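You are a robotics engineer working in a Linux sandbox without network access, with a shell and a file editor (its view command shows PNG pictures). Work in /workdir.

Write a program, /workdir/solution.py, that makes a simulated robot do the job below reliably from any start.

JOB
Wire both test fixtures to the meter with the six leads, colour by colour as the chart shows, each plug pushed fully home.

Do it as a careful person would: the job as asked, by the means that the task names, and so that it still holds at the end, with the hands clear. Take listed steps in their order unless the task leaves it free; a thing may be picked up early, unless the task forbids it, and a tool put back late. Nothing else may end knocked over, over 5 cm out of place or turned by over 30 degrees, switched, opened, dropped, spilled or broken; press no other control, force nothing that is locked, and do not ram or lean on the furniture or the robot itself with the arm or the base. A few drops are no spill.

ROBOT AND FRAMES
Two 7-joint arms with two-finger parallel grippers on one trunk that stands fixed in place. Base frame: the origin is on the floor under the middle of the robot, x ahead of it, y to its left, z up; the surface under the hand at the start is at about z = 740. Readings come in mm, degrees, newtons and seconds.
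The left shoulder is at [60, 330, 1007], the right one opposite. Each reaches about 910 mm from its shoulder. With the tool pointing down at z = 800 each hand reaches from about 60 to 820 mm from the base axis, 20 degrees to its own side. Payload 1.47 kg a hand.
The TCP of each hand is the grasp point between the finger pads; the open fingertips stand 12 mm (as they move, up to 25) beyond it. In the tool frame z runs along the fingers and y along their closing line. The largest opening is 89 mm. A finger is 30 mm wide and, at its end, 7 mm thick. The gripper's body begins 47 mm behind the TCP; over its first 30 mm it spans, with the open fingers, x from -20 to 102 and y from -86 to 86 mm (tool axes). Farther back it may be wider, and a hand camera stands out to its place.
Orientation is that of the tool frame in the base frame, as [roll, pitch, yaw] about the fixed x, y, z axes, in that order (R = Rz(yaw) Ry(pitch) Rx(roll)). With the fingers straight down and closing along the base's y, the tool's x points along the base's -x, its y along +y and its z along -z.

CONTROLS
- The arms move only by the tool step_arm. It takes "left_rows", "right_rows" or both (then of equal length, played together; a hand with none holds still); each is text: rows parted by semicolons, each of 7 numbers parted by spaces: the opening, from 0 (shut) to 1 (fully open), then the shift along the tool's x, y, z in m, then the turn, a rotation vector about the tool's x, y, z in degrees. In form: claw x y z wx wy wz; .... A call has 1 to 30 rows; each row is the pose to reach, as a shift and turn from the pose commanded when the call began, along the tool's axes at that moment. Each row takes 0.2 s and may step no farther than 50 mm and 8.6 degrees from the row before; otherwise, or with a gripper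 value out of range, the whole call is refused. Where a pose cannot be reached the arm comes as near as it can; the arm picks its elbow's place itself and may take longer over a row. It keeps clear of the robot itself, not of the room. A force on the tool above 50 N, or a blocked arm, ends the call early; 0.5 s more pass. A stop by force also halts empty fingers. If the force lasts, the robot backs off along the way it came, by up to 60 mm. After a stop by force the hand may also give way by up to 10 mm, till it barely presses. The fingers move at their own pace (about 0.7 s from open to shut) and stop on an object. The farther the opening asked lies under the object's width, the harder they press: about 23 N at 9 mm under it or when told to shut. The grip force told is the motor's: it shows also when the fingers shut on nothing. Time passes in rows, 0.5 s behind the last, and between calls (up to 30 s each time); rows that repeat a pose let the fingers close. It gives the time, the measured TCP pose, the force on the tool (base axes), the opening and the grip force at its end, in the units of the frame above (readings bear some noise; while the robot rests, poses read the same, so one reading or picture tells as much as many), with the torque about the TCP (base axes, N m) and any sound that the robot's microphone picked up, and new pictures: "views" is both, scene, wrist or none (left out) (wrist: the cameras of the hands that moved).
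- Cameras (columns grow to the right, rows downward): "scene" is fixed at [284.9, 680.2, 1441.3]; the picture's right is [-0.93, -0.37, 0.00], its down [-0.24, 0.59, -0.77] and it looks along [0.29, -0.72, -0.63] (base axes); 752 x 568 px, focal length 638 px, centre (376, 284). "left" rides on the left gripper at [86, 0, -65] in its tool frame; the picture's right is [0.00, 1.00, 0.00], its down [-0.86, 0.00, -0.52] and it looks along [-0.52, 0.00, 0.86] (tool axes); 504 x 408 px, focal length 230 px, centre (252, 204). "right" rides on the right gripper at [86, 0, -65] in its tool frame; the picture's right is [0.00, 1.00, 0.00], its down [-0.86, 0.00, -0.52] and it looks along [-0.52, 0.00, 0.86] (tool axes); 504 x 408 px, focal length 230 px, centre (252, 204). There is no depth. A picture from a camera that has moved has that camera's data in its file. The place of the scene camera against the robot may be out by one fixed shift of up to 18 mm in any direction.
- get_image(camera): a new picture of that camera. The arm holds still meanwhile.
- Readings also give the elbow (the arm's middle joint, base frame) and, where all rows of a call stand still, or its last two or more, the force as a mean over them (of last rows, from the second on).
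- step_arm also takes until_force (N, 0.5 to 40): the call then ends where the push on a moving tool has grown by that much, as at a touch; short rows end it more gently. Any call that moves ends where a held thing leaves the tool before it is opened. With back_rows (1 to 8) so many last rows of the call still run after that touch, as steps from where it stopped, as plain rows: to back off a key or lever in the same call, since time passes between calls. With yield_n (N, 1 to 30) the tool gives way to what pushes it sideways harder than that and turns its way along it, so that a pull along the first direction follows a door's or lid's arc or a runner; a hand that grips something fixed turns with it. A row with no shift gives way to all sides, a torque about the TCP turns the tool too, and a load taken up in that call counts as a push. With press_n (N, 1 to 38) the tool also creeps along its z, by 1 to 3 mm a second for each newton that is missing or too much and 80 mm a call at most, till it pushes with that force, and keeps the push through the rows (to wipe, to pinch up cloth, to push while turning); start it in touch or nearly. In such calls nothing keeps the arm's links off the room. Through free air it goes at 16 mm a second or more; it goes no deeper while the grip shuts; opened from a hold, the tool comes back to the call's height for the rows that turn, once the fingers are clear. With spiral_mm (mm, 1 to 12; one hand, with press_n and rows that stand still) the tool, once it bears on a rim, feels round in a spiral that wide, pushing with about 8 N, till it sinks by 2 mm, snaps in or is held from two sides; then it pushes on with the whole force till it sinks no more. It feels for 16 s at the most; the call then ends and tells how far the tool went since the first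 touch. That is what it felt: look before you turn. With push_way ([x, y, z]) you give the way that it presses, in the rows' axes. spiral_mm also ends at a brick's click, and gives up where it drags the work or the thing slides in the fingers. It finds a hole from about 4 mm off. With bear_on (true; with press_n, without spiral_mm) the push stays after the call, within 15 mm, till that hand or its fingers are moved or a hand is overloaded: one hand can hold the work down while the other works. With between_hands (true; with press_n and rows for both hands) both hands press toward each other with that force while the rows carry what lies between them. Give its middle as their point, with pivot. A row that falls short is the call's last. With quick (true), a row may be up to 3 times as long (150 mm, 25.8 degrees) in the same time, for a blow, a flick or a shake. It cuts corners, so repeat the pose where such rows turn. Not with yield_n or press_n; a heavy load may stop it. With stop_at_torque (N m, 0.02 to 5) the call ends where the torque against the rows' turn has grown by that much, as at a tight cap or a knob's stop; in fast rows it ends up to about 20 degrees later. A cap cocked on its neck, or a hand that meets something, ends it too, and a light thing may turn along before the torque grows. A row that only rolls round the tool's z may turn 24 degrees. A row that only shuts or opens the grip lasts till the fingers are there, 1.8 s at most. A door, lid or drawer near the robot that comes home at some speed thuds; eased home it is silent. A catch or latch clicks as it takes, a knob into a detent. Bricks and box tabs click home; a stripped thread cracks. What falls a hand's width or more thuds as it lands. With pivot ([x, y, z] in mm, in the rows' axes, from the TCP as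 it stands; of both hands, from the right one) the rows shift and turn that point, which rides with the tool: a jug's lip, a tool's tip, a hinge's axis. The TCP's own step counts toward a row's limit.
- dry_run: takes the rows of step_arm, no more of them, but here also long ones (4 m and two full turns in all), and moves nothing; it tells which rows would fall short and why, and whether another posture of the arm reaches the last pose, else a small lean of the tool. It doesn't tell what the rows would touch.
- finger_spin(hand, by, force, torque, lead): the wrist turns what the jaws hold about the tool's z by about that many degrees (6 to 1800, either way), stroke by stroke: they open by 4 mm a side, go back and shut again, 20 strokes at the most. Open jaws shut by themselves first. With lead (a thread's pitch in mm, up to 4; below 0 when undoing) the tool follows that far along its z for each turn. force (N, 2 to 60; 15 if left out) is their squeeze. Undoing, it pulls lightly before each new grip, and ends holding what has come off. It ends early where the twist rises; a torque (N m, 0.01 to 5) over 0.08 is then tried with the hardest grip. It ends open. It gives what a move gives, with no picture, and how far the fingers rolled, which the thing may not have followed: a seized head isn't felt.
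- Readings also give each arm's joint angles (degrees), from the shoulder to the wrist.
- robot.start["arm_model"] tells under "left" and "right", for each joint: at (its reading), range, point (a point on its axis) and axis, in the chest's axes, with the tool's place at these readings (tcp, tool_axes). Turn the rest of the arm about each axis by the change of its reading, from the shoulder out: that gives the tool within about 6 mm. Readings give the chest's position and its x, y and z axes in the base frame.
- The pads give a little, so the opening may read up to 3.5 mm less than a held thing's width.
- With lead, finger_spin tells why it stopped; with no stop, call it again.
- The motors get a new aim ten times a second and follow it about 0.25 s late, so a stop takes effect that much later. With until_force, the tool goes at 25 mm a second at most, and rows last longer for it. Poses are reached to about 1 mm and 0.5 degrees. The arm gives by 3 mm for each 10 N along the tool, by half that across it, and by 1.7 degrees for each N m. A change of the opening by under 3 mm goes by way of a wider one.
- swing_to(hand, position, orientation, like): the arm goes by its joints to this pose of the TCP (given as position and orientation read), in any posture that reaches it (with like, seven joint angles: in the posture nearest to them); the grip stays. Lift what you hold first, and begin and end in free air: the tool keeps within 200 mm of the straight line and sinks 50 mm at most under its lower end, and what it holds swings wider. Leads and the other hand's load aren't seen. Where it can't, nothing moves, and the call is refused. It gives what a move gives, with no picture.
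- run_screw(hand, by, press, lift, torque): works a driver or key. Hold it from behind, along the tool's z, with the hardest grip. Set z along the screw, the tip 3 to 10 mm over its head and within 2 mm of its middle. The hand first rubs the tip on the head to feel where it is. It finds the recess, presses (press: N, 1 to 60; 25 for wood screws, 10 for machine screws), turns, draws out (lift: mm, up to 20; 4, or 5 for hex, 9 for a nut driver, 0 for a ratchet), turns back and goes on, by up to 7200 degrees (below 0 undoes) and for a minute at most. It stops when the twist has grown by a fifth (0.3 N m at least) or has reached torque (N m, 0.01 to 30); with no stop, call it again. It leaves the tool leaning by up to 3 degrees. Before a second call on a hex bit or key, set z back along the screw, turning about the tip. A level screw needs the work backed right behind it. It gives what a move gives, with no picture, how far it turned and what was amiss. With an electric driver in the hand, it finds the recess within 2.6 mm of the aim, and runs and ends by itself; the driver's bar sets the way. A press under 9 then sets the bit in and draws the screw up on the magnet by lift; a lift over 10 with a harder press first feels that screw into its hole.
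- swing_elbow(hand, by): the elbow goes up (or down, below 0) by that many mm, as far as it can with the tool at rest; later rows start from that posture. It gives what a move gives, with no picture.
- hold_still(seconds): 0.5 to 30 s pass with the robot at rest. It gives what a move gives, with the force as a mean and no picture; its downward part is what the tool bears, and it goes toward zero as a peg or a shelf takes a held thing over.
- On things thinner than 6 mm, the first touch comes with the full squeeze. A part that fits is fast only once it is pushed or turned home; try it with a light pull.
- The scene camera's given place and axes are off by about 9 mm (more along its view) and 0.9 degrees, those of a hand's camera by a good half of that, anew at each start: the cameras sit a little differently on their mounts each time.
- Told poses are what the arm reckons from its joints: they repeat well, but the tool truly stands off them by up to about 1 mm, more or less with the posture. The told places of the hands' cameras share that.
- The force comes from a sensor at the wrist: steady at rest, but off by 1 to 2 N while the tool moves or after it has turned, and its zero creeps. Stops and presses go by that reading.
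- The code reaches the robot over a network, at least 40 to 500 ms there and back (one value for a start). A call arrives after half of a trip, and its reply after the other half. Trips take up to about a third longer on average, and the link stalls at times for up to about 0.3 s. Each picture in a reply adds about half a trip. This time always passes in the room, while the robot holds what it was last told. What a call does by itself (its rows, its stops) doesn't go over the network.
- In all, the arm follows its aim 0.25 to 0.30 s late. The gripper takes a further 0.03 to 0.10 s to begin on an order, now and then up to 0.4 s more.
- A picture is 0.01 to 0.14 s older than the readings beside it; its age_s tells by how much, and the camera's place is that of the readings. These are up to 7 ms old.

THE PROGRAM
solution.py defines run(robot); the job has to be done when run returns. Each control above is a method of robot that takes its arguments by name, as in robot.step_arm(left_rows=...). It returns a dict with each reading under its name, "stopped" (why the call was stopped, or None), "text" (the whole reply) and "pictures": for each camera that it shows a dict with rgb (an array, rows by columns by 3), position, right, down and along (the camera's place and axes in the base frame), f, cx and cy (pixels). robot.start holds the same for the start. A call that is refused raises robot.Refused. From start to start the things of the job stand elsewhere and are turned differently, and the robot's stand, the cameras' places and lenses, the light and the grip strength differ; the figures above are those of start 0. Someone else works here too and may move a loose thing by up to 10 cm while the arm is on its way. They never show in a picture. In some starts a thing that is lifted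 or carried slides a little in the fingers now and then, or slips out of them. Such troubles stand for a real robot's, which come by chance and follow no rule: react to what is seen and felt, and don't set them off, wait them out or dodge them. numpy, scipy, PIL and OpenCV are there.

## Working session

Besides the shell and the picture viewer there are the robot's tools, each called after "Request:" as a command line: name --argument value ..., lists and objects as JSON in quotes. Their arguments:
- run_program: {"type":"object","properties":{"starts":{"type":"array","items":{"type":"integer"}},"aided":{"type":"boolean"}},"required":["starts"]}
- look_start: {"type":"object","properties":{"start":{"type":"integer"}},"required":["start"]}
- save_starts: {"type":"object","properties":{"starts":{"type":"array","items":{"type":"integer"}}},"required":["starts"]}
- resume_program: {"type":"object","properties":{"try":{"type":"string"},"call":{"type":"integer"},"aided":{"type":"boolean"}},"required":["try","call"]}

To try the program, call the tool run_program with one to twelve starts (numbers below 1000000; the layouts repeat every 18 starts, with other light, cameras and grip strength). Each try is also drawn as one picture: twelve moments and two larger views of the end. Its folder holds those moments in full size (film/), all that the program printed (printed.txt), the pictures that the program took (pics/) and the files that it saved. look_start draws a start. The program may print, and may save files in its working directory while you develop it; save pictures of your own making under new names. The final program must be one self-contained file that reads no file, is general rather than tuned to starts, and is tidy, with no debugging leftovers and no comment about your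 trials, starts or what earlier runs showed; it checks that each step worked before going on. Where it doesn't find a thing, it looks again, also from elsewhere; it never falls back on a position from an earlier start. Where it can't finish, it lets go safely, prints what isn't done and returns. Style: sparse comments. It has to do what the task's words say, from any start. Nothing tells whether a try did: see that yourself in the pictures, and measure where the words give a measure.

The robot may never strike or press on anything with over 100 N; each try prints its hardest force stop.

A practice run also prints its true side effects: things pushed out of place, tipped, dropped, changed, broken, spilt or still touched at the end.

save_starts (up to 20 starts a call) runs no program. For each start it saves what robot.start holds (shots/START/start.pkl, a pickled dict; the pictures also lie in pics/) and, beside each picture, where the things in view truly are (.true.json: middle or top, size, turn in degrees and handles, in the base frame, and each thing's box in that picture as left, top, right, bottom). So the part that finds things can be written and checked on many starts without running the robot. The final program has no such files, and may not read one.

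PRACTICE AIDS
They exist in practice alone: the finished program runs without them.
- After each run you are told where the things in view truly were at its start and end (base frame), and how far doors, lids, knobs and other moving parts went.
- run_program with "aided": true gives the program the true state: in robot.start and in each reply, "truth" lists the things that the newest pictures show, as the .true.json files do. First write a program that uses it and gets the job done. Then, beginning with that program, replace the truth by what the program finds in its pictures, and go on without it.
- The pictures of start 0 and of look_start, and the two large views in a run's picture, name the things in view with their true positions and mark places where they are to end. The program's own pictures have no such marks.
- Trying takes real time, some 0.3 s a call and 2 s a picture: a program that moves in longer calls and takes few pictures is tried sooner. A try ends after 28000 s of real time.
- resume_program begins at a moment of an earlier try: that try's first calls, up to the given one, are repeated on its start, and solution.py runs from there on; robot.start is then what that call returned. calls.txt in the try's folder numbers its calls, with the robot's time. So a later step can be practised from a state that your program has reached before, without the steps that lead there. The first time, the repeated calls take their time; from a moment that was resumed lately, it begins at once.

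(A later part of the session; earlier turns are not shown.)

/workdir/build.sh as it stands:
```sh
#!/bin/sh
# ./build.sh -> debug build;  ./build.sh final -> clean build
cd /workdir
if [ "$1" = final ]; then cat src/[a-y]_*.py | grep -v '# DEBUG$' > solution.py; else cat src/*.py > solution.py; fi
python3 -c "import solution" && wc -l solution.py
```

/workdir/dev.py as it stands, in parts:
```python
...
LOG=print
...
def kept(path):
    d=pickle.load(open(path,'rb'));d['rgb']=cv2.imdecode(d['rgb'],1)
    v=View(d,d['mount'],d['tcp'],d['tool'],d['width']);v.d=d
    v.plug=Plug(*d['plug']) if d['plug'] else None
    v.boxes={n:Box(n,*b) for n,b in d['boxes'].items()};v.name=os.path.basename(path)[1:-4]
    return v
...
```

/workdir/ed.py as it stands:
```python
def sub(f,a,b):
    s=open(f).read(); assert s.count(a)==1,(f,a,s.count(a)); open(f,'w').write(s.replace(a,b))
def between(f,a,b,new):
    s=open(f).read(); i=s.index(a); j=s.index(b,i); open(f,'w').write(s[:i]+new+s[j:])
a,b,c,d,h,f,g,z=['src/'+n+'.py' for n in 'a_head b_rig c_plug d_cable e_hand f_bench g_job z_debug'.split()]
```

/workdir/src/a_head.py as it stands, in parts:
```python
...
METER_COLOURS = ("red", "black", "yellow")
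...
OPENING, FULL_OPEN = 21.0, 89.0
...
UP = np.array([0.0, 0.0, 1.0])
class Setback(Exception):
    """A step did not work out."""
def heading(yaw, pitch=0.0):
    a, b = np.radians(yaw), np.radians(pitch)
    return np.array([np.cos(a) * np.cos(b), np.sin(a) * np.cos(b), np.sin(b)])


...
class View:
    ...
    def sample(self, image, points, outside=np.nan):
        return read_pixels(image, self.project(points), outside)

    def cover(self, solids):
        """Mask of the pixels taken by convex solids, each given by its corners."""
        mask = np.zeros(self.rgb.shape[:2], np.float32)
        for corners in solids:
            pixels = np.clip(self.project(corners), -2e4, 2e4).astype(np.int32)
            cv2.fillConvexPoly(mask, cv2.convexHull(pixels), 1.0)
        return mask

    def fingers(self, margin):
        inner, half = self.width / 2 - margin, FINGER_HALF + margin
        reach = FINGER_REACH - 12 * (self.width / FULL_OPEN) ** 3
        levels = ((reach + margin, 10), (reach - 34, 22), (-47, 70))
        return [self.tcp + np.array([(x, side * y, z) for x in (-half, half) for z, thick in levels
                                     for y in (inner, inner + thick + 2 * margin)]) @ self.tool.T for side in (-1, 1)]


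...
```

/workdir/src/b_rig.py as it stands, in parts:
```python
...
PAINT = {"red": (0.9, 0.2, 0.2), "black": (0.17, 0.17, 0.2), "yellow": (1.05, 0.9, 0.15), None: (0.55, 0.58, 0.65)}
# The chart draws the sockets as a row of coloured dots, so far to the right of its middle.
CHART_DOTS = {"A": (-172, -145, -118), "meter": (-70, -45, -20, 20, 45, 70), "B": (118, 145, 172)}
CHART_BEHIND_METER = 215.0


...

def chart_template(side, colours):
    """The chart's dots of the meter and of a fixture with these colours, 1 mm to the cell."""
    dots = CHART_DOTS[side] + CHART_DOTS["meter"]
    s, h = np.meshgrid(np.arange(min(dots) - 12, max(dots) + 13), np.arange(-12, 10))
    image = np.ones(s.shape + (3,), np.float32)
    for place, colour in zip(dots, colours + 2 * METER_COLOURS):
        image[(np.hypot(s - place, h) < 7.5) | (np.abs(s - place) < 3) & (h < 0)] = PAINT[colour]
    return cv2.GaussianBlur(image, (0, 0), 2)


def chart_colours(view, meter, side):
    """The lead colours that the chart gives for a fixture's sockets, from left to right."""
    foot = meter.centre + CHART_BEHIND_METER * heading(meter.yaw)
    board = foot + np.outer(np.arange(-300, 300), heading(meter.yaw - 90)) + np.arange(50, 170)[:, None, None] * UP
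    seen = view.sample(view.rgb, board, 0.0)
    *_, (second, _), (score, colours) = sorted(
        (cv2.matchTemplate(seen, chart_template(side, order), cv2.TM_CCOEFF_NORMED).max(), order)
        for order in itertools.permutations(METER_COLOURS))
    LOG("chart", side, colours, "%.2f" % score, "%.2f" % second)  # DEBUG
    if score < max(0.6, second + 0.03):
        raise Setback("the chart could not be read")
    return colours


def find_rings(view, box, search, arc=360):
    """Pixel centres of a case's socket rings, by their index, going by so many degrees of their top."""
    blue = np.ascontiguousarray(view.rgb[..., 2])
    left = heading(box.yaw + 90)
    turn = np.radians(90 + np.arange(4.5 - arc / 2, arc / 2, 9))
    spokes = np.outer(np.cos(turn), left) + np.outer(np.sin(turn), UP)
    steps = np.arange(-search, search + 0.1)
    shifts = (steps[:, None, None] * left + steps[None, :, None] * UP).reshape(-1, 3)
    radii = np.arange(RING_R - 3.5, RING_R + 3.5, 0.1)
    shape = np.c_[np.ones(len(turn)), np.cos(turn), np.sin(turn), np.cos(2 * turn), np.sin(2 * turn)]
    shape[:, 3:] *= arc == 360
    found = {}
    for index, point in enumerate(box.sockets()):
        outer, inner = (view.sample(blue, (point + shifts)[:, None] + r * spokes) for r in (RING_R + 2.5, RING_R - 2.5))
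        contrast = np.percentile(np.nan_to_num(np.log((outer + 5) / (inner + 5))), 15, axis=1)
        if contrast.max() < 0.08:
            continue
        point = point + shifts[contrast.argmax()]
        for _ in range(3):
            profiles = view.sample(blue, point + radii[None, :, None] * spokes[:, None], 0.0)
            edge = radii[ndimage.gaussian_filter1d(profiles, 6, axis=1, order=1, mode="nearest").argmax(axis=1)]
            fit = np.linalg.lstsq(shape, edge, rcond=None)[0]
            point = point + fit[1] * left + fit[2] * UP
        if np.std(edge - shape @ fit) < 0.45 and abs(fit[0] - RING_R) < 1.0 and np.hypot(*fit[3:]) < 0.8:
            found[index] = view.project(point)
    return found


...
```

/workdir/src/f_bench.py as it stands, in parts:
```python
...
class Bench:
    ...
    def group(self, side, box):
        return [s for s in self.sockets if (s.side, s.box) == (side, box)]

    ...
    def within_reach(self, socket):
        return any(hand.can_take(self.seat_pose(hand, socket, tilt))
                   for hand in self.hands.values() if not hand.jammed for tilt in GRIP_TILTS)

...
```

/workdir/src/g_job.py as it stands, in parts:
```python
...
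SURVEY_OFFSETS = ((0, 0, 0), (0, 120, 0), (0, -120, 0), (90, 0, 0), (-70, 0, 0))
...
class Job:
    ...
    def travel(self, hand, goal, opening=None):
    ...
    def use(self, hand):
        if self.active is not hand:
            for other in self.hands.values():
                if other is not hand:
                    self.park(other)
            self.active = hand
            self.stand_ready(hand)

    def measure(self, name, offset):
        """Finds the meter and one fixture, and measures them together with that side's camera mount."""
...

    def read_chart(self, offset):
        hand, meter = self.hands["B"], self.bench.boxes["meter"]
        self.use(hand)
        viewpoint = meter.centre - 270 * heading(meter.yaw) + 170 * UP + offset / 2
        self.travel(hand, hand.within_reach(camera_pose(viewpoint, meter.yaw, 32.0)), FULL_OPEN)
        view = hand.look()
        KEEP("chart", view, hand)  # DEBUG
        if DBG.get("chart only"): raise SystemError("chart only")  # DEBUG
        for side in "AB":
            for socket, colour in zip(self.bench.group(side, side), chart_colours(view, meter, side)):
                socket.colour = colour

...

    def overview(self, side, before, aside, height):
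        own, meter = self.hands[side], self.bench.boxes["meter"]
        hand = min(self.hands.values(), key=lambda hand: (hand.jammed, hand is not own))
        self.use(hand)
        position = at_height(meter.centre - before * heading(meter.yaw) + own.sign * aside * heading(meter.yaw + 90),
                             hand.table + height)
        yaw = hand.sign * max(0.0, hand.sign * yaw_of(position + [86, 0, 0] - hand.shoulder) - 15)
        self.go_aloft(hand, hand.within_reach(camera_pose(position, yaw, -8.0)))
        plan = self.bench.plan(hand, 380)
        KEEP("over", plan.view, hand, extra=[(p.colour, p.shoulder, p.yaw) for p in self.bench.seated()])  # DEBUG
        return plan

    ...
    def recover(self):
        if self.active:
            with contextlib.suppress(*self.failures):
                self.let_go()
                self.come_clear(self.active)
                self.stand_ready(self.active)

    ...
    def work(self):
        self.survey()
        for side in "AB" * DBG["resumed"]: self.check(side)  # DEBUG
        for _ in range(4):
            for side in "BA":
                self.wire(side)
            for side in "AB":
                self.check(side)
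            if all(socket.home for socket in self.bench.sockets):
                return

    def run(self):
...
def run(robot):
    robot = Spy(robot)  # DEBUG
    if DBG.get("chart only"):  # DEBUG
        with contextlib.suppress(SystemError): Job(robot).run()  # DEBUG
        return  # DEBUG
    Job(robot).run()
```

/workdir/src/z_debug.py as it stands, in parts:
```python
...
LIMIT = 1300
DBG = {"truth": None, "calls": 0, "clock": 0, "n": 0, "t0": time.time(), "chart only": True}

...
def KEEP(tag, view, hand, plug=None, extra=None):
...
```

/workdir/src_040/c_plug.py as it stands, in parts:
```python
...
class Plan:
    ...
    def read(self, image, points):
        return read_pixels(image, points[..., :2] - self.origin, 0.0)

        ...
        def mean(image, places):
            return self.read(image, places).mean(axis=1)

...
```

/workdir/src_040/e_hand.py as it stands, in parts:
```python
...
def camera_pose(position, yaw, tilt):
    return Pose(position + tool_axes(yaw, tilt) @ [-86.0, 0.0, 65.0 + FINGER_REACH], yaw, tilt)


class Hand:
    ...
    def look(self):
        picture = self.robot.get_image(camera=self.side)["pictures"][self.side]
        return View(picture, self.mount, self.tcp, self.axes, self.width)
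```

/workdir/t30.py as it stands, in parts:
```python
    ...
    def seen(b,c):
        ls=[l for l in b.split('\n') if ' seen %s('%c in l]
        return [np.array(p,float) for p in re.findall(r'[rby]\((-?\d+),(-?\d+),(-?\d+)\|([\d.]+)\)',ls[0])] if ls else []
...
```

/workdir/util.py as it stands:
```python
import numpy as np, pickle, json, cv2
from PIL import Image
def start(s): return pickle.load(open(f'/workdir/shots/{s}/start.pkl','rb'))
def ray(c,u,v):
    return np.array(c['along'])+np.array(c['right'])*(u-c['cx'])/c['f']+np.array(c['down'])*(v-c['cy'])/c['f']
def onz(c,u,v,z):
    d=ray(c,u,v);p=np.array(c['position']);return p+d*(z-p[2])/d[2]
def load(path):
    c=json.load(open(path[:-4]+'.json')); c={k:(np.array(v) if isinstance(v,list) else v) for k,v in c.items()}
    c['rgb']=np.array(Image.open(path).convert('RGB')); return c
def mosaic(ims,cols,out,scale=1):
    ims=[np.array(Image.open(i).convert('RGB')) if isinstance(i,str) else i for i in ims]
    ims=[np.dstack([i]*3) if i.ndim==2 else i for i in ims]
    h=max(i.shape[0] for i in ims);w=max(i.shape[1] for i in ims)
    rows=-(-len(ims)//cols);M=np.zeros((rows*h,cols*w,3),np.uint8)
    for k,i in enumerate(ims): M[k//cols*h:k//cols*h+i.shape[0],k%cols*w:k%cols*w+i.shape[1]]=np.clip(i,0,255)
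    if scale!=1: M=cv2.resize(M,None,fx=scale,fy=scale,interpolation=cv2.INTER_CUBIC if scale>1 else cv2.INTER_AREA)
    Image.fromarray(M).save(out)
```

View /workdir/tmp/a.png

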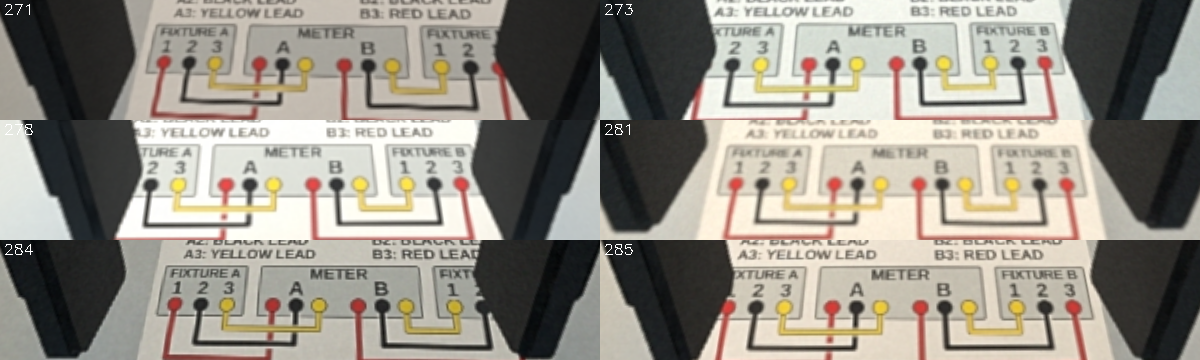

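```bash
cd /workdir && python3 - <<'E'
from ed import *
between(b,'# The chart draws','CHART_BEHIND','''# The chart draws the sockets as coloured dots, so far right of its middle: a fixture's, then its group on the meter.
CHART_DOTS = {"A": (-170, -143, -116, -68, -44, -20), "B": (116, 143, 170, 20, 44, 68)}
''')
sub(b,'''"""The chart's dots of the meter and of a fixture with these colours, 1 mm to the cell."""
    dots = CHART_DOTS[side] + CHART_DOTS["meter"]
''','''"""One side of the chart's row of dots, 1 mm to the cell, if the fixture had these colours."""
    dots = CHART_DOTS[side]
''')
sub(b,'colours + 2 * METER_COLOURS)','colours + METER_COLOURS)')
sub(b,'''    seen = view.sample(view.rgb, board, 0.0)
''','''    seen = view.sample(view.rgb, board, 0.0)
    hidden = view.sample(view.cover(view.fingers(1.0)), board, 1.0) > 0
    seen /= np.percentile(seen, 85, axis=(0, 1)) + 1
    seen[hidden] = 1
''')
sub(b,'max(0.6, second + 0.03)','max(0.72, second + 0.03)')
between(g,'    def read_chart(self, offset):','    def overview','''    def read_chart(self, side, offset):
        hand, meter = self.hands[side], self.bench.boxes["meter"]
        viewpoint = meter.centre - 290 * heading(meter.yaw) + hand.sign * 100 * heading(meter.yaw + 90) + 170 * UP
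        self.travel(hand, hand.within_reach(camera_pose(viewpoint + offset / 2, meter.yaw, 32.0)), FULL_OPEN)
        KEEP("chart", hand.look(), hand)  # DEBUG
        for socket, colour in zip(self.bench.group(side, side), chart_colours(hand.look(), meter, side)):
            socket.colour = colour

    def survey(self, side):
        for offset in np.array(SURVEY_OFFSETS):
            try:
                self.measure(side, offset)
                return self.read_chart(side, offset)
            except self.failures as failure:
                print(f"Surveying side {side} again: {failure}")
                self.recover()
        raise Setback(f"the meter, the chart or fixture {side} was not found")

''')
sub(g,'''        self.survey()
''','''        for side in "AB":
            self.survey(side)
''')
sub(z,', "chart only": True}','}')
between(g,'    if DBG.get("chart only"):  # DEBUG','    Job(robot).run()\n','')
E
tail -5 src/g_job.py; cat > t35.py <<'E'
exec(open('dev.py').read())
from multiprocessing import Pool
OK={'A':("red", "black", "yellow"),'B':("yellow", "black", "red")}
def one(f):
    global LOG
    out=[];LOG=lambda *a:out.append(a)
    v=kept(f);R=[]
    for side in ('AB' if 'chart' in f else 'A' if v.d['side']=='left' else 'B'):
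        try: r=chart_colours(v,v.boxes['meter'],side)==OK[side]
        except Setback: r=-1
        R.append((side=='A',int(r),float(out[-1][3]),float(out[-1][3])-float(out[-1][4]),out[-1][2]==OK[side]))
    return R
np.set_printoptions(precision=2)
for pat in ('survey0','survey1','survey2','chart'):
  with Pool(4) as p: R=np.array(sum(p.map(one,sorted(glob.glob('runs/0[1-4]*/v*_%s.pkl'%pat))),[]))
  for s in (1,0):
    r=R[R[:,0]==s];print(pat,'AB'[1-s],'right/wrong/refused',[(r[:,1]==k).sum().item() for k in (1,0,-1)],np.percentile(r[:,2],[0,10,25,50]),np.percentile(r[:,3],[10,50]),'top wrong',r[r[:,4]==0,2].max(initial=0))
E
python3 t35.py
```

```text
def run(robot):
    robot = Spy(robot)  # DEBUG
    Job(robot).run()
survey0 A right/wrong/refused [127, 0, 12] [0.47 0.75 0.82 0.87] [0.07 0.08] top wrong 0.51
survey0 B right/wrong/refused [136, 0, 1] [0.53 0.82 0.86 0.89] [0.08 0.09] top wrong 0.0
survey1 A right/wrong/refused [121, 0, 18] [0.5  0.66 0.79 0.83] [0.07 0.08] top wrong 0.57
survey1 B right/wrong/refused [99, 0, 38] [0.47 0.56 0.71 0.8 ] [0.07 0.08] top wrong 0.0
survey2 A right/wrong/refused [3, 1, 135] [0.43 0.5  0.56 0.62] [0.01 0.05] top wrong 0.77
survey2 B right/wrong/refused [0, 47, 90] [0.48 0.53 0.6  0.68] [0.01 0.06] top wrong 0.79
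chart A right/wrong/refused [3, 0, 3] [0.74 0.74 0.75 0.76] [0.01 0.04] top wrong 0.77
chart B right/wrong/refused [4, 1, 1] [0.74 0.75 0.79 0.88] [0.04 0.08] top wrong 0.76
```

```bash
cd /workdir && python3 - <<'E'
from ed import *
between(b,'def chart_colours(','def find_rings(','''def chart_colours(view, meter, side):
    """The lead colours that the chart gives for a fixture's sockets, from left to right."""
    middle = meter.centre + CHART_BEHIND_METER * heading(meter.yaw) + np.arange(50, 170)[:, None, None] * UP
    boards = np.vstack([middle + np.outer(np.arange(-300, 300), heading(meter.yaw - 90 + turn))
                        for turn in range(-9, 10, 3)])
    seen = view.sample(view.rgb, boards, 0.0)
    scores = {order: cv2.matchTemplate(seen, chart_template(side, order), cv2.TM_CCOEFF_NORMED)
              for order in itertools.permutations(METER_COLOURS)}
    colours = max(scores, key=lambda order: scores[order].max())
    _, score, _, (column, row) = cv2.minMaxLoc(scores[colours])
    dots = cv2.blur(seen, (5, 5))[row + 12, column + 12 + np.subtract(CHART_DOTS[side], min(CHART_DOTS[side]))]
    unlike = np.abs(dots[:3] - dots[[3 + METER_COLOURS.index(colour) for colour in colours]]).max() / (dots.max() + 1)
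    LOG("chart", side, colours, "%.2f" % score, "%.2f" % unlike)  # DEBUG
    if score < 0.75 or unlike > 0.25:
        raise Setback("the chart could not be read")
    return colours


''')
E
sed -i 's/float(out\[-1\]\[3\])-float(out\[-1\]\[4\])/float(out[-1][4])/; s/np.percentile(r\[:,3\],\[10,50\])/np.percentile(r[:,3],[50,80])/' t35.py; python3 t35.py
```

```text
survey0 A right/wrong/refused [121, 0, 18] [0.54 0.61 0.84 0.89] [0.02 0.03] top wrong 0.61
survey0 B right/wrong/refused [136, 0, 1] [0.59 0.83 0.86 0.9 ] [0.02 0.02] top wrong 0.0
survey1 A right/wrong/refused [89, 0, 50] [0.51 0.59 0.69 0.82] [0.03 0.63] top wrong 0.61
survey1 B right/wrong/refused [94, 0, 43] [0.5  0.62 0.71 0.83] [0.03 0.64] top wrong 0.0
survey2 A right/wrong/refused [8, 0, 131] [0.57 0.6  0.63 0.67] [0.59 0.6 ] top wrong 0.72
survey2 B right/wrong/refused [0, 58, 79] [0.65 0.67 0.7  0.74] [0.09 0.12] top wrong 0.81
chart A right/wrong/refused [4, 0, 2] [0.75 0.75 0.76 0.83] [0.03 0.58] top wrong 0.75
chart B right/wrong/refused [4, 2, 0] [0.78 0.8  0.84 0.91] [0.02 0.03] top wrong 0.82
```

```bash
cd /workdir && python3 - <<'E'
from ed import *
between(b,'# The chart draws','CHART_BEHIND','''# The chart draws the sockets of fixture A, the meter and fixture B as coloured dots, so far right of its middle.
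CHART_DOTS = np.array([-170, -143, -116, -68, -44, -20, 20, 44, 68, 116, 143, 170])
''')
between(b,'def chart_template(','def find_rings(','''def chart_dots(view, meter):
    """The colours seen at the chart's twelve dots."""
    s, h = np.meshgrid(np.arange(-182, 183), np.arange(-12, 10))
    template, paints = np.ones(s.shape + (3,), np.float32), [PAINT[colour] for colour in METER_COLOURS]
    unknown = [np.mean(paints, axis=0)] * 3
    for place, paint in zip(CHART_DOTS, unknown + 2 * paints + unknown):
        template[(np.hypot(s - place, h) < 7.5) | (np.abs(s - place) < 3) & (h < 0)] = paint
    upright = meter.centre + np.arange(50, 170)[:, None, None] * UP
    boards = [upright + depth * heading(meter.yaw) + np.outer(np.arange(-320, 320), heading(meter.yaw - 90 + turn))
              for depth in CHART_BEHIND_METER + np.arange(-24, 37, 6) for turn in range(-12, 13, 2)]
    seen = view.sample(view.rgb, np.vstack(boards), 0.0)
    scores = cv2.matchTemplate(seen, cv2.GaussianBlur(template, (0, 0), 2), cv2.TM_CCOEFF_NORMED)
    _, score, _, (column, row) = cv2.minMaxLoc(scores)
    LOG("chart %.2f depth %d turn %d" % (score, row // 120 // 13 * 6 - 24, row // 120 % 13 * 2 - 12))  # DEBUG
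    if score < 0.55:
        raise Setback("the chart was not seen")
    return cv2.blur(seen, (5, 5))[row - h.min(), column - s.min() + CHART_DOTS]


def chart_colours(dots, meter_dots):
    """Names the colours of a fixture's dots by their likeness to those of the meter."""
    unlike = np.abs(dots[:, None] - meter_dots).max(axis=2) / (meter_dots.max() + 1)
    colours = [METER_COLOURS[k] for k in unlike.argmin(axis=1)]
    LOG("chart", colours, np.round(np.sort(unlike)[:, :2].T.ravel() * 100))  # DEBUG
    if len(set(colours)) < 3 or unlike.min(axis=1).max() > 0.25:
        raise Setback("the chart could not be read")
    return colours


''')
between(g,'    def read_chart(self','    def overview','''    def read_chart(self, offset):
        hand, meter = self.active, self.bench.boxes["meter"]
        viewpoint = meter.centre - 250 * heading(meter.yaw) + 290 * UP + offset / 2
        self.travel(hand, hand.within_reach(camera_pose(viewpoint, meter.yaw, 32.0)), FULL_OPEN)
        KEEP("chart", hand.look(), hand)  # DEBUG
        groups = chart_dots(hand.look(), meter).reshape(4, 3, 3)
        for side, dots in (("A", groups[[0, 1]]), ("B", groups[[3, 2]])):
            for socket, colour in zip(self.bench.group(side, side), chart_colours(*dots)):
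                socket.colour = colour

    def search(self, sought, step):
        """Repeats a step of the survey from other viewpoints till it works."""
        for offset in np.array(SURVEY_OFFSETS):
            try:
                return step(offset)
            except self.failures as failure:
                print(f"Looking for {sought} again: {failure}")
                self.recover()
        raise Setback(f"{sought} could not be found")

''')
sub(g,'''            self.survey(side)
''','''            self.search(f"the meter and fixture {side}", functools.partial(self.measure, side))
        self.use(self.hands["B"])  # DEBUG
        self.search("the chart", self.read_chart)
''')
E
./build.sh; cat > t35.py <<'E'
exec(open('dev.py').read())
from multiprocessing import Pool
OK=["red", "black", "yellow","yellow", "black", "red"]
def one(f):
    global LOG
    out=[];LOG=lambda *a:out.append(a)
    v=kept(f);t=time.process_time()
    try: G=chart_dots(v,v.boxes['meter']).reshape(4,3,3);r=chart_colours(*G[[0,1]])+chart_colours(*G[[3,2]])==OK
    except Setback: r=-1
    if 'chart' in f: print(r,out,time.process_time()-t)
    return int(r),float(out[0][0].split()[1])
for pat in ('survey0','chart'):
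  with Pool(4) as p: r=np.array(p.map(one,sorted(glob.glob('runs/0[34]*/v*_%s.pkl'%pat))))
  print(pat,'right/wrong/refused',[(r[:,0]==k).sum().item() for k in (1,0,-1)],np.sort(r[r[:,0]==1,1])*100)
E
python3 t35.py | sed 's/array//g'
```

```text
1831 solution.py
Still running in the background as job /tmp/bash_jobs.1000/01939c28b455 (pid 12366).
```

```bash
cd /workdir && ps aux | grep t35 | head; free -m; nproc; kill -- -$(cat /tmp/bash_jobs.1000/01939c28b455/pid)
```

```text
agent    12417  0.0  0.0   1368   324 ?        D    13:19   0:00 grep t35
               total        used        free      shared  buff/cache   available
Mem:            3984         598        3470          13          79        3385
Swap:              0           0           0
2
```

```bash
cd /workdir && python3 - <<'E'
from ed import *
between(b,'    upright = meter.centre +','def chart_colours(','''    template = cv2.GaussianBlur(template, (0, 0), 2)
    upright = meter.centre + np.arange(50, 170)[:, None, None] * UP
    best, best_score = None, 0.55
    for depth, turn in itertools.product(range(170, 280, 7), range(-12, 13, 2)):
        board = upright + depth * heading(meter.yaw) + np.outer(np.arange(-320, 320), heading(meter.yaw - 90 + turn))
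        seen = view.sample(view.rgb, board, 0.0)
        _, score, _, (column, row) = cv2.minMaxLoc(cv2.matchTemplate(seen, template, cv2.TM_CCOEFF_NORMED))
        if score > best_score:
            best, best_score = cv2.blur(seen, (5, 5))[row - h.min(), column - s.min() + CHART_DOTS], score
    LOG("chart %.2f" % best_score)  # DEBUG
    if best is None:
        raise Setback("the chart was not seen")
    return best


''')
sub(b,'CHART_BEHIND_METER = 215.0\n','')
sub(b,'''"""The colours seen at the chart's twelve dots."""''','''"""Sweeps upright planes behind the meter for the chart; gives the colours seen at its dots."""''')
E
./build.sh; sed -i "s/Pool(4)/Pool(2)/; s/0\[34\]\*/04*/" t35.py; timeout 500 python3 t35.py | sed 's/array//g'
```

```text
1833 solution.py
survey0 right/wrong/refused [3, 0, 33] [73. 75. 84.]
-1 [('chart 0.75',), ('chart', ['black', 'black', 'yellow'], ([ 2.,  2.,  2., 69., 66., 63.], dtype=float32))] 2.922690449
-1 [('chart 0.71',), ('chart', ['black', 'black', 'yellow'], ([ 1.,  0.,  2., 70., 69., 64.], dtype=float32))] 2.6235294490000003
-1 [('chart 0.65',), ('chart', ['red', 'black', 'yellow'], ([ 1.,  1.,  2., 60., 65., 62.], dtype=float32)), ('chart', ['yellow', 'black', 'black'], ([ 1.,  1.,  1., 59., 67., 67.], dtype=float32))] 2.7055645989999997
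True [('chart 0.77',), ('chart', ['red', 'black', 'yellow'], ([ 1.,  1.,  2., 58., 64., 58.], dtype=float32)), ('chart', ['yellow', 'black', 'red'], ([ 0.,  0., 16., 59., 65., 48.], dtype=float32))] 2.905497689
True [('chart 0.85',), ('chart', ['red', 'black', 'yellow'], ([ 0.,  1.,  3., 58., 65., 58.], dtype=float32)), ('chart', ['yellow', 'black', 'red'], ([ 1.,  1.,  1., 57., 66., 58.], dtype=float32))] 2.643935459
True [('chart 0.76',), ('chart', ['red', 'black', 'yellow'], ([ 2.,  1.,  2., 58., 65., 61.], dtype=float32)), ('chart', ['yellow', 'black', 'red'], ([ 1.,  0.,  5., 57., 67., 58.], dtype=float32))] 2.720074489
chart right/wrong/refused [3, 0, 3] [76. 77. 85.]
```

Request:
run_program --starts '[289,290,295,297,304,305,296,302,303,298,291,293]'

```text
start 289: the program ran to its end; ended at 629 s after 325 calls; force stops 0; side effects: none; picture: runs/042_start289/film.png
truly, at the start (base frame, mm): red test lead middle [379.0, 215.0, 743.0]; red plug middle [502.0, 274.0, 746.0], turned -78.0 degrees; red plug middle [516.0, 211.0, 746.0], turned -78.0 degrees; black test lead middle [372.0, -5.0, 743.0]; black plug middle [508.0, -19.0, 746.0], turned -110.0 degrees; black plug middle [486.0, -80.0, 746.0], turned -110.0 degrees; yellow test lead middle [338.0, 97.0, 743.0]; yellow plug middle [474.0, 105.0, 746.0], turned -100.0 degrees; yellow plug middle [463.0, 42.0, 746.0], turned -100.0 degrees; yellow test lead middle [403.0, -138.0, 743.0]; yellow plug middle [539.0, -128.0, 746.0], turned -99.0 degrees; yellow plug middle [529.0, -191.0, 746.0], turned -99.0 degrees; black test lead middle [399.0, -472.0, 743.0]; black plug middle [513.0, -399.0, 746.0], turned -71.0 degrees; black plug middle [534.0, -459.0, 746.0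], turned -71.0 degrees; red test lead middle [422.0, -242.0, 743.0]
truly, at the end (base frame, mm): red test lead middle [478.0, 91.0, 760.0]; red plug middle [611.0, 182.0, 782.0], turned -80.0 degrees; red plug middle [595.0, 17.0, 782.0], turned -83.0 degrees; black test lead middle [484.0, 53.0, 759.0]; black plug middle [617.0, 146.0, 782.0], turned -80.0 degrees; black plug middle [599.0, -19.0, 782.0], turned -83.0 degrees; yellow test lead middle [489.0, 27.0, 761.0]; yellow plug middle [624.0, 111.0, 782.0], turned -80.0 degrees; yellow plug middle [603.0, -55.0, 782.0], turned -83.0 degrees; yellow test lead middle [495.0, -226.0, 759.0]; yellow plug middle [621.0, -197.0, 782.0], turned -83.0 degrees; yellow plug middle [623.0, -295.0, 782.0], turned -101.0 degrees; black test lead middle [490.0, -240.0, 762.0]; black plug middle [617.0, -162.0, 782.0], turned -83.0 degrees; black plug middle [616.0, -330.0, 782.0], turned -101.0 degrees; red test lead middle [493.0, -245.0, 761.0]
All twelve plugs are home.

start 290: the program ran to its end; ended at 535 s after 326 calls; force stops 0; side effects: none; picture: runs/042_start290/film.png
truly, at the start (base frame, mm): red test lead middle [324.0, 230.0, 743.0]; red plug middle [453.0, 270.0, 746.0], turned -86.0 degrees; red plug middle [459.0, 206.0, 746.0], turned -87.0 degrees; black test lead middle [346.0, 2.0, 743.0]; black plug middle [446.0, 94.0, 746.0], turned -61.0 degrees; black plug middle [477.0, 38.0, 746.0], turned -61.0 degrees; yellow test lead middle [395.0, 222.0, 743.0]; yellow plug middle [532.0, 259.0, 746.0], turned -88.0 degrees; yellow plug middle [523.0, 195.0, 746.0], turned -83.0 degrees; yellow test lead middle [363.0, -83.0, 743.0]; yellow plug middle [494.0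, -36.0, 746.0], turned -82.0 degrees; yellow plug middle [494.0, -98.0, 746.0], turned -91.0 degrees; black test lead middle [297.0, -337.0, 743.0]; black plug middle [418.0, -275.0, 746.0], turned -76.0 degrees; black plug middle [433.0, -337.0, 746.0], turned -76.0 degrees; red test lead middle [346.0, -133.0, 744.0]
truly, at the end (base frame, mm): red test lead middle [447.0, 213.0, 760.0]; red plug middle [575.0, 305.0, 782.0], turned -93.0 degrees; red plug middle [566.0, 116.0, 782.0], turned -90.0 degrees; black test lead middle [447.0, 170.0, 761.0]; black plug middle [573.0, 269.0, 782.0], turned -93.0 degrees; black plug middle [566.0, 80.0, 782.0], turned -90.0 degrees; yellow test lead middle [447.0, 152.0, 761.0]; yellow plug middle [572.0, 233.0, 782.0], turned -93.0 degrees; yellow plug middle [566.0, 44.0, 782.0], turned -90.0 degrees; yellow test lead middle [441.0, -129.0, 758.0]; yellow plug middle [566.0, -100.0, 782.0], turned -90.0 degrees; yellow plug middle [570.0, -196.0, 782.0], turned -106.0 degrees; black test lead middle [467.0, -118.0, 767.0]; black plug middle [566.0, -64.0, 782.0], turned -90.0 degrees; black plug middle [560.0, -231.0, 782.0], turned -106.0 degrees; red test lead middle [441.0, -133.0, 761.0]
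All twelve plugs are home.

start 295: the program ran to its end; ended at 582 s after 325 calls; force stops 0; side effects: none; picture: runs/042_start295/film.png
truly, at the start (base frame, mm): red test lead middle [276.0, 243.0, 742.0]; red plug middle [411.0, 261.0, 746.0], turned -96.0 degrees; red plug middle [404.0, 197.0, 746.0], turned -96.0 degrees; black test lead middle [350.0, 3.0, 743.0]; black plug middle [484.0, 25.0, 746.0], turned -94.0 degrees; black plug middle [479.0, -38.0, 746.0], turned -94.0 degrees; yellow test lead middle [348.0, 134.0, 743.0]; yellow plug middle [477.0, 178.0, 746.0], turned -85.0 degrees; yellow plug middle [483.0, 114.0, 746.0], turned -85.0 degrees; yellow test lead middle [336.0, -148.0, 743.0]; yellow plug middle [471.0, -134.0, 746.0], turned -97.0 degrees; yellow plug middle [463.0, -198.0, 746.0], turned -97.0 degrees; black test lead middle [271.0, -318.0, 743.0]; black plug middle [406.0, -346.0, 746.0], turned -117.0 degrees; black plug middle [376.0, -403.0, 746.0], turned -117.0 degrees; red test lead middle [362.0, -291.0, 743.0]
truly, at the end (base frame, mm): red test lead middle [439.0, 103.0, 761.0]; red plug middle [552.0, 193.0, 782.0], turned -96.0 degrees; red plug middle [574.0, 23.0, 782.0], turned -90.0 degrees; black test lead middle [437.0, 67.0, 761.0]; black plug middle [548.0, 158.0, 782.0], turned -96.0 degrees; black plug middle [574.0, -13.0, 782.0], turned -90.0 degrees; yellow test lead middle [435.0, 37.0, 760.0]; yellow plug middle [545.0, 122.0, 782.0], turned -96.0 degrees; yellow plug middle [574.0, -49.0, 782.0], turned -90.0 degrees; yellow test lead middle [430.0, -235.0, 758.0]; yellow plug middle [574.0, -193.0, 782.0], turned -90.0 degrees; yellow plug middle [541.0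, -291.0, 782.0], turned -87.0 degrees; black test lead middle [434.0, -234.0, 762.0]; black plug middle [574.0, -157.0, 782.0], turned -90.0 degrees; black plug middle [543.0, -327.0, 782.0], turned -87.0 degrees; red test lead middle [445.0, -238.0, 760.0]
All twelve plugs are home.

start 297: the program ran to its end; ended at 617 s after 335 calls; force stops 0; side effects: none; picture: runs/042_start297/film.png
truly, at the start (base frame, mm): red test lead middle [373.0, 336.0, 743.0]; red plug middle [512.0, 331.0, 746.0], turned -102.0 degrees; red plug middle [490.0, 272.0, 746.0], turned -105.0 degrees; black test lead middle [417.0, 0.0, 743.0]; black plug middle [550.0, 29.0, 746.0], turned -91.0 degrees; black plug middle [549.0, -35.0, 746.0], turned -91.0 degrees; yellow test lead middle [391.0, 237.0, 743.0]; yellow plug middle [520.0, 196.0, 746.0], turned -118.0 degrees; yellow plug middle [488.0, 140.0, 746.0], turned -124.0 degrees; yellow test lead middle [414.0, -83.0, 743.0]; yellow plug middle [550.0, -75.0, 746.0], turned -100.0 degrees; yellow plug middle [539.0, -138.0, 746.0], turned -100.0 degrees; black test lead middle [335.0, -294.0, 743.0]; black plug middle [467.0, -319.0, 746.0], turned -112.0 degrees; black plug middle [450.0, -363.0, 746.0], turned -104.0 degrees; red test lead middle [430.0, -295.0, 743.0]
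truly, at the end (base frame, mm): red test lead middle [480.0, 162.0, 762.0]; red plug middle [590.0, 268.0, 782.0], turned -90.0 degrees; red plug middle [614.0, 72.0, 782.0], turned -92.0 degrees; black test lead middle [480.0, 119.0, 761.0]; black plug middle [590.0, 232.0, 782.0], turned -89.0 degrees; black plug middle [613.0, 36.0, 782.0], turned -92.0 degrees; yellow test lead middle [479.0, 103.0, 760.0]; yellow plug middle [590.0, 196.0, 782.0], turned -89.0 degrees; yellow plug middle [612.0, 0.0, 782.0], turned -92.0 degrees; yellow test lead middle [490.0, -193.0, 757.0]; yellow plug middle [607.0, -144.0, 782.0], turned -92.0 degrees; yellow plug middle [622.0, -273.0, 782.0], turned -95.0 degrees; black test lead middle [491.0, -208.0, 762.0]; black plug middle [609.0, -108.0, 782.0], turned -92.0 degrees; black plug middle [619.0, -309.0, 782.0], turned -95.0 degrees; red test lead middle [502.0, -208.0, 762.0]
All twelve plugs are home.

start 304: the program ran to its end; ended at 529 s after 319 calls; force stops 0; side effects: none; picture: runs/042_start304/film.png
truly, at the start (base frame, mm): red test lead middle [464.0, 263.0, 743.0]; red plug middle [598.0, 238.0, 746.0], turned -114.0 degrees; red plug middle [572.0, 180.0, 746.0], turned -114.0 degrees; black test lead middle [466.0, -53.0, 743.0]; black plug middle [600.0, -29.0, 746.0], turned -94.0 degrees; black plug middle [596.0, -93.0, 746.0], turned -94.0 degrees; yellow test lead middle [420.0, 74.0, 743.0]; yellow plug middle [554.0, 100.0, 746.0], turned -92.0 degrees; yellow plug middle [551.0, 36.0, 746.0], turned -92.0 degrees; yellow test lead middle [427.0, -163.0, 743.0]; yellow plug middle [563.0, -158.0, 746.0], turned -102.0 degrees; yellow plug middle [550.0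, -221.0, 746.0], turned -102.0 degrees; black test lead middle [452.0, -420.0, 743.0]; black plug middle [588.0, -405.0, 746.0], turned -97.0 degrees; black plug middle [580.0, -469.0, 746.0], turned -97.0 degrees; red test lead middle [426.0, -259.0, 743.0]
truly, at the end (base frame, mm): red test lead middle [533.0, 53.0, 761.0]; red plug middle [663.0, 150.0, 782.0], turned -74.0 degrees; red plug middle [653.0, -21.0, 782.0], turned -86.0 degrees; black test lead middle [541.0, 11.0, 760.0]; black plug middle [673.0, 115.0, 782.0], turned -74.0 degrees; black plug middle [656.0, -57.0, 782.0], turned -86.0 degrees; yellow test lead middle [548.0, -2.0, 761.0]; yellow plug middle [683.0, 81.0, 782.0], turned -74.0 degrees; yellow plug middle [658.0, -92.0, 782.0], turned -86.0 degrees; yellow test lead middle [537.0, -282.0, 760.0]; yellow plug middle [670.0, -236.0, 782.0], turned -86.0 degrees; yellow plug middle [663.0, -321.0, 782.0], turned -101.0 degrees; black test lead middle [535.0, -273.0, 761.0]; black plug middle [667.0, -200.0, 782.0], turned -86.0 degrees; black plug middle [656.0, -356.0, 782.0], turned -100.0 degrees; red test lead middle [538.0, -269.0, 760.0]
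All twelve plugs are home.

start 305: the program ran to its end; ended at 721 s after 399 calls; force stops 0; side effects: none; picture: runs/042_start305/film.png
truly, at the start (base frame, mm): red test lead middle [401.0, 141.0, 743.0]; red plug middle [534.0, 169.0, 746.0], turned -92.0 degrees; red plug middle [532.0, 105.0, 746.0], turned -92.0 degrees; black test lead middle [476.0, -118.0, 745.0]; black plug middle [577.0, -31.0, 746.0], turned -60.0 degrees; black plug middle [609.0, -87.0, 746.0], turned -60.0 degrees; yellow test lead middle [371.0, -48.0, 742.0]; yellow plug middle [503.0, -14.0, 746.0], turned -89.0 degrees; yellow plug middle [504.0, -78.0, 746.0], turned -89.0 degrees; yellow test lead middle [463.0, -166.0, 743.0]; yellow plug middle [599.0, -170.0, 746.0], turned -105.0 degrees; yellow plug middle [583.0, -231.0, 746.0], turned -105.0 degrees; black test lead middle [489.0, -405.0, 743.0]; black plug middle [625.0, -410.0, 746.0], turned -102.0 degrees; black plug middle [608.0, -471.0, 746.0], turned -106.0 degrees; red test lead middle [498.0, -342.0, 744.0]
truly, at the end (base frame, mm): red test lead middle [538.0, 66.0, 760.0]; red plug middle [647.0, 169.0, 782.0], turned -92.0 degrees; red plug middle [673.0, -27.0, 782.0], turned -90.0 degrees; black test lead middle [537.0, 28.0, 762.0]; black plug middle [645.0, 133.0, 782.0], turned -92.0 degrees; black plug middle [673.0, -63.0, 782.0], turned -90.0 degrees; yellow test lead middle [537.0, -1.0, 760.0]; yellow plug middle [644.0, 97.0, 782.0], turned -92.0 degrees; yellow plug middle [673.0, -99.0, 782.0], turned -90.0 degrees; yellow test lead middle [547.0, -292.0, 760.0]; yellow plug middle [673.0, -243.0, 782.0], turned -90.0 degrees; yellow plug middle [678.0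, -346.0, 782.0], turned -92.0 degrees; black test lead middle [550.0, -291.0, 761.0]; black plug middle [673.0, -207.0, 782.0], turned -90.0 degrees; black plug middle [677.0, -382.0, 782.0], turned -93.0 degrees; red test lead middle [558.0, -295.0, 762.0]
All twelve plugs are home.

start 296: the program ran to its end; ended at 574 s after 356 calls; force stops 0; side effects: none; picture: runs/042_start296/film.png
truly, at the start (base frame, mm): red test lead middle [446.0, 117.0, 743.0]; red plug middle [552.0, 202.0, 746.0], turned -64.0 degrees; red plug middle [580.0, 145.0, 746.0], turned -67.0 degrees; black test lead middle [429.0, -87.0, 743.0]; black plug middle [565.0, -93.0, 746.0], turned -106.0 degrees; black plug middle [547.0, -154.0, 746.0], turned -106.0 degrees; yellow test lead middle [377.0, 54.0, 743.0]; yellow plug middle [511.0, 28.0, 746.0], turned -112.0 degrees; yellow plug middle [484.0, -30.0, 746.0], turned -115.0 degrees; yellow test lead middle [401.0, -194.0, 743.0]; yellow plug middle [535.0, -220.0, 746.0], turned -115.0 degrees; yellow plug middle [508.0, -278.0, 746.0], turned -115.0 degrees; black test lead middle [401.0, -456.0, 743.0]; black plug middle [536.0, -441.0, 746.0], turned -98.0 degrees; black plug middle [528.0, -505.0, 746.0], turned -98.0 degrees; red test lead middle [355.0, -375.0, 743.0]
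truly, at the end (base frame, mm): red test lead middle [519.0, -28.0, 761.0]; red plug middle [620.0, 81.0, 782.0], turned -80.0 degrees; red plug middle [611.0, -83.0, 782.0], turned -91.0 degrees; black test lead middle [504.0, -63.0, 761.0]; black plug middle [626.0, 46.0, 782.0], turned -80.0 degrees; black plug middle [610.0, -119.0, 782.0], turned -91.0 degrees; yellow test lead middle [497.0, -79.0, 759.0]; yellow plug middle [632.0, 11.0, 782.0], turned -80.0 degrees; yellow plug middle [609.0, -155.0, 782.0], turned -91.0 degrees; yellow test lead middle [497.0, -321.0, 759.0]; yellow plug middle [607.0, -299.0, 782.0], turned -91.0 degrees; yellow plug middle [615.0, -422.0, 782.0], turned -88.0 degrees; black test lead middle [491.0, -372.0, 762.0]; black plug middle [607.0, -263.0, 782.0], turned -91.0 degrees; black plug middle [616.0, -458.0, 782.0], turned -88.0 degrees; red test lead middle [502.0, -361.0, 761.0]
All twelve plugs are home.

start 302: the program ran to its end; ended at 654 s after 389 calls; force stops 0; side effects: none; picture: runs/042_start302/film.png
truly, at the start (base frame, mm): red test lead middle [467.0, 272.0, 744.0]; red plug middle [572.0, 359.0, 746.0], turned -64.0 degrees; red plug middle [599.0, 302.0, 746.0], turned -64.0 degrees; black test lead middle [472.0, 61.0, 743.0]; black plug middle [606.0, 87.0, 746.0], turned -92.0 degrees; black plug middle [601.0, 23.0, 746.0], turned -96.0 degrees; yellow test lead middle [533.0, 267.0, 743.0]; yellow plug middle [663.0, 223.0, 746.0], turned -125.0 degrees; yellow plug middle [626.0, 169.0, 746.0], turned -117.0 degrees; yellow test lead middle [490.0, -29.0, 743.0]; yellow plug middle [620.0, -29.0, 746.0], turned -106.0 degrees; yellow plug middle [616.0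, -91.0, 746.0], turned -111.0 degrees; black test lead middle [388.0, -188.0, 739.0]; black plug middle [524.0, -178.0, 746.0], turned -99.0 degrees; black plug middle [513.0, -241.0, 746.0], turned -100.0 degrees; red test lead middle [512.0, -236.0, 743.0]
truly, at the end (base frame, mm): red test lead middle [585.0, 238.0, 759.0]; red plug middle [713.0, 336.0, 782.0], turned -97.0 degrees; red plug middle [696.0, 128.0, 782.0], turned -86.0 degrees; black test lead middle [584.0, 196.0, 761.0]; black plug middle [708.0, 300.0, 782.0], turned -97.0 degrees; black plug middle [699.0, 92.0, 782.0], turned -86.0 degrees; yellow test lead middle [584.0, 174.0, 760.0]; yellow plug middle [704.0, 264.0, 782.0], turned -97.0 degrees; yellow plug middle [701.0, 57.0, 782.0], turned -86.0 degrees; yellow test lead middle [593.0, -154.0, 758.0]; yellow plug middle [712.0, -87.0, 782.0], turned -86.0 degrees; yellow plug middle [728.0, -210.0, 782.0], turned -89.0 degrees; black test lead middle [596.0, -161.0, 762.0]; black plug middle [710.0, -51.0, 782.0], turned -86.0 degrees; black plug middle [729.0, -246.0, 782.0], turned -89.0 degrees; red test lead middle [606.0, -156.0, 761.0]
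All twelve plugs are home.

start 303: the program ran to its end; ended at 557 s after 338 calls; force stops 0; side effects: none; picture: runs/042_start303/film.png
truly, at the start (base frame, mm): red test lead middle [338.0, 383.0, 743.0]; red plug middle [472.0, 405.0, 746.0], turned -94.0 degrees; red plug middle [467.0, 342.0, 746.0], turned -94.0 degrees; black test lead middle [321.0, 96.0, 743.0]; black plug middle [456.0, 115.0, 746.0], turned -96.0 degrees; black plug middle [449.0, 51.0, 746.0], turned -96.0 degrees; yellow test lead middle [346.0, 190.0, 743.0]; yellow plug middle [479.0, 218.0, 746.0], turned -92.0 degrees; yellow plug middle [477.0, 154.0, 746.0], turned -92.0 degrees; yellow test lead middle [401.0, -17.0, 743.0]; yellow plug middle [535.0, 8.0, 746.0], turned -93.0 degrees; yellow plug middle [531.0, -56.0, 746.0], turned -93.0 degrees; black test lead middle [316.0, -273.0, 743.0]; black plug middle [451.0, -255.0, 746.0], turned -96.0 degrees; black plug middle [445.0, -318.0, 746.0], turned -96.0 degrees; red test lead middle [393.0, -161.0, 743.0]
truly, at the end (base frame, mm): red test lead middle [477.0, 200.0, 766.0]; red plug middle [571.0, 313.0, 782.0], turned -79.0 degrees; red plug middle [574.0, 123.0, 782.0], turned -90.0 degrees; black test lead middle [453.0, 170.0, 759.0]; black plug middle [578.0, 278.0, 782.0], turned -79.0 degrees; black plug middle [573.0, 87.0, 782.0], turned -90.0 degrees; yellow test lead middle [457.0, 144.0, 759.0]; yellow plug middle [585.0, 242.0, 782.0], turned -79.0 degrees; yellow plug middle [573.0, 51.0, 782.0], turned -90.0 degrees; yellow test lead middle [441.0, -149.0, 758.0]; yellow plug middle [573.0, -93.0, 782.0], turned -90.0 degrees; yellow plug middle [562.0, -218.0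, 782.0], turned -86.0 degrees; black test lead middle [449.0, -149.0, 760.0]; black plug middle [574.0, -57.0, 782.0], turned -90.0 degrees; black plug middle [565.0, -254.0, 782.0], turned -86.0 degrees; red test lead middle [465.0, -157.0, 762.0]
All twelve plugs are home.

start 298: the program ran to its end; ended at 628 s after 344 calls; force stops 0; side effects: none; picture: runs/042_start298/film.png
truly, at the start (base frame, mm): red test lead middle [420.0, 307.0, 743.0]; red plug middle [557.0, 315.0, 746.0], turned -100.0 degrees; red plug middle [545.0, 252.0, 746.0], turned -100.0 degrees; black test lead middle [410.0, 45.0, 743.0]; black plug middle [546.0, 62.0, 746.0], turned -97.0 degrees; black plug middle [538.0, -2.0, 746.0], turned -97.0 degrees; yellow test lead middle [311.0, 90.0, 742.0]; yellow plug middle [446.0, 108.0, 746.0], turned -96.0 degrees; yellow plug middle [439.0, 44.0, 746.0], turned -96.0 degrees; yellow test lead middle [411.0, -41.0, 743.0]; yellow plug middle [547.0, -39.0, 746.0], turned -103.0 degrees; yellow plug middle [533.0, -101.0, 746.0], turned -103.0 degrees; black test lead middle [430.0, -395.0, 743.0]; black plug middle [555.0, -366.0, 746.0], turned -94.0 degrees; black plug middle [570.0, -424.0, 746.0], turned -89.0 degrees; red test lead middle [438.0, -314.0, 743.0]
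truly, at the end (base frame, mm): red test lead middle [473.0, 153.0, 761.0]; red plug middle [603.0, 241.0, 782.0], turned -89.0 degrees; red plug middle [592.0, 71.0, 782.0], turned -85.0 degrees; black test lead middle [475.0, 109.0, 761.0]; black plug middle [604.0, 205.0, 782.0], turned -89.0 degrees; black plug middle [595.0, 36.0, 782.0], turned -85.0 degrees; yellow test lead middle [477.0, 92.0, 760.0]; yellow plug middle [605.0, 169.0, 782.0], turned -89.0 degrees; yellow plug middle [598.0, 0.0, 782.0], turned -85.0 degrees; yellow test lead middle [490.0, -168.0, 758.0]; yellow plug middle [610.0, -144.0, 782.0], turned -85.0 degrees; yellow plug middle [609.0, -257.0, 782.0], turned -92.0 degrees; black test lead middle [511.0, -193.0, 774.0]; black plug middle [607.0, -108.0, 782.0], turned -85.0 degrees; black plug middle [608.0, -293.0, 782.0], turned -93.0 degrees; red test lead middle [508.0, -180.0, 765.0]
All twelve plugs are home.

start 291: the program ran to its end; ended at 793 s after 366 calls; force stops 0; side effects: none; picture: runs/042_start291/film.png
truly, at the start (base frame, mm): red test lead middle [498.0, 415.0, 743.0]; red plug middle [629.0, 378.0, 746.0], turned -119.0 degrees; red plug middle [598.0, 322.0, 746.0], turned -119.0 degrees; black test lead middle [506.0, 75.0, 743.0]; black plug middle [633.0, 123.0, 746.0], turned -81.0 degrees; black plug middle [641.0, 59.0, 746.0], turned -88.0 degrees; yellow test lead middle [476.0, 180.0, 743.0]; yellow plug middle [592.0, 251.0, 746.0], turned -72.0 degrees; yellow plug middle [612.0, 190.0, 746.0], turned -72.0 degrees; yellow test lead middle [486.0, 7.0, 743.0]; yellow plug middle [622.0, 8.0, 746.0], turned -102.0 degrees; yellow plug middle [607.0, -55.0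, 746.0], turned -103.0 degrees; black test lead middle [506.0, -298.0, 743.0]; black plug middle [638.0, -253.0, 746.0], turned -80.0 degrees; black plug middle [638.0, -317.0, 746.0], turned -86.0 degrees; red test lead middle [504.0, -261.0, 743.0]
truly, at the end (base frame, mm): red test lead middle [590.0, 225.0, 761.0]; red plug middle [708.0, 330.0, 782.0], turned -91.0 degrees; red plug middle [715.0, 124.0, 782.0], turned -93.0 degrees; black test lead middle [589.0, 186.0, 761.0]; black plug middle [707.0, 294.0, 782.0], turned -90.0 degrees; black plug middle [714.0, 88.0, 782.0], turned -93.0 degrees; yellow test lead middle [588.0, 155.0, 760.0]; yellow plug middle [707.0, 258.0, 782.0], turned -90.0 degrees; yellow test lead middle [588.0, -132.0, 760.0]; yellow plug middle [706.0, -92.0, 782.0], turned -93.0 degrees; yellow plug middle [727.0, -189.0, 782.0], turned -97.0 degrees; black test lead middle [592.0, -125.0, 759.0]; black plug middle [707.0, -56.0, 782.0], turned -93.0 degrees; black plug middle [723.0, -225.0, 782.0], turned -97.0 degrees; red test lead middle [600.0, -133.0, 762.0]; red plug middle [709.0, -20.0, 782.0], turned -93.0 degrees
All twelve plugs are home.

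start 293: the program ran to its end; ended at 695 s after 369 calls; force stops 0; side effects: none; picture: runs/042_start293/film.png
truly, at the start (base frame, mm): red test lead middle [425.0, 166.0, 742.0]; red plug middle [561.0, 175.0, 746.0], turned -100.0 degrees; red plug middle [550.0, 112.0, 746.0], turned -100.0 degrees; black test lead middle [474.0, -89.0, 743.0]; black plug middle [588.0, -13.0, 746.0], turned -70.0 degrees; black plug middle [610.0, -74.0, 746.0], turned -70.0 degrees; yellow test lead middle [530.0, 148.0, 744.0]; yellow plug middle [662.0, 161.0, 746.0], turned -96.0 degrees; yellow plug middle [655.0, 97.0, 746.0], turned -96.0 degrees; yellow test lead middle [533.0, -108.0, 745.0]; yellow plug middle [670.0, -139.0, 746.0], turned -129.0 degrees; yellow plug middle [630.0, -189.0, 746.0], turned -129.0 degrees; black test lead middle [412.0, -390.0, 742.0]; black plug middle [541.0, -348.0, 746.0], turned -80.0 degrees; black plug middle [547.0, -411.0, 746.0], turned -85.0 degrees; red test lead middle [504.0, -350.0, 743.0]
truly, at the end (base frame, mm): red test lead middle [594.0, 120.0, 759.0]; red plug middle [705.0, 212.0, 782.0], turned -78.0 degrees; red plug middle [722.0, 16.0, 782.0], turned -91.0 degrees; black test lead middle [595.0, 63.0, 762.0]; black plug middle [713.0, 177.0, 782.0], turned -78.0 degrees; black plug middle [722.0, -20.0, 782.0], turned -90.0 degrees; yellow test lead middle [599.0, 52.0, 760.0]; yellow plug middle [720.0, 142.0, 782.0], turned -78.0 degrees; yellow plug middle [721.0, -56.0, 782.0], turned -91.0 degrees; yellow test lead middle [593.0, -249.0, 761.0]; yellow plug middle [719.0, -200.0, 782.0], turned -91.0 degrees; yellow plug middle [724.0, -283.0, 782.0], turned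 -99.0 degrees; black test lead middle [594.0, -229.0, 762.0]; black plug middle [720.0, -164.0, 782.0], turned -91.0 degrees; black plug middle [719.0, -319.0, 782.0], turned -99.0 degrees; red test lead middle [597.0, -236.0, 761.0]
All twelve plugs are home.
```

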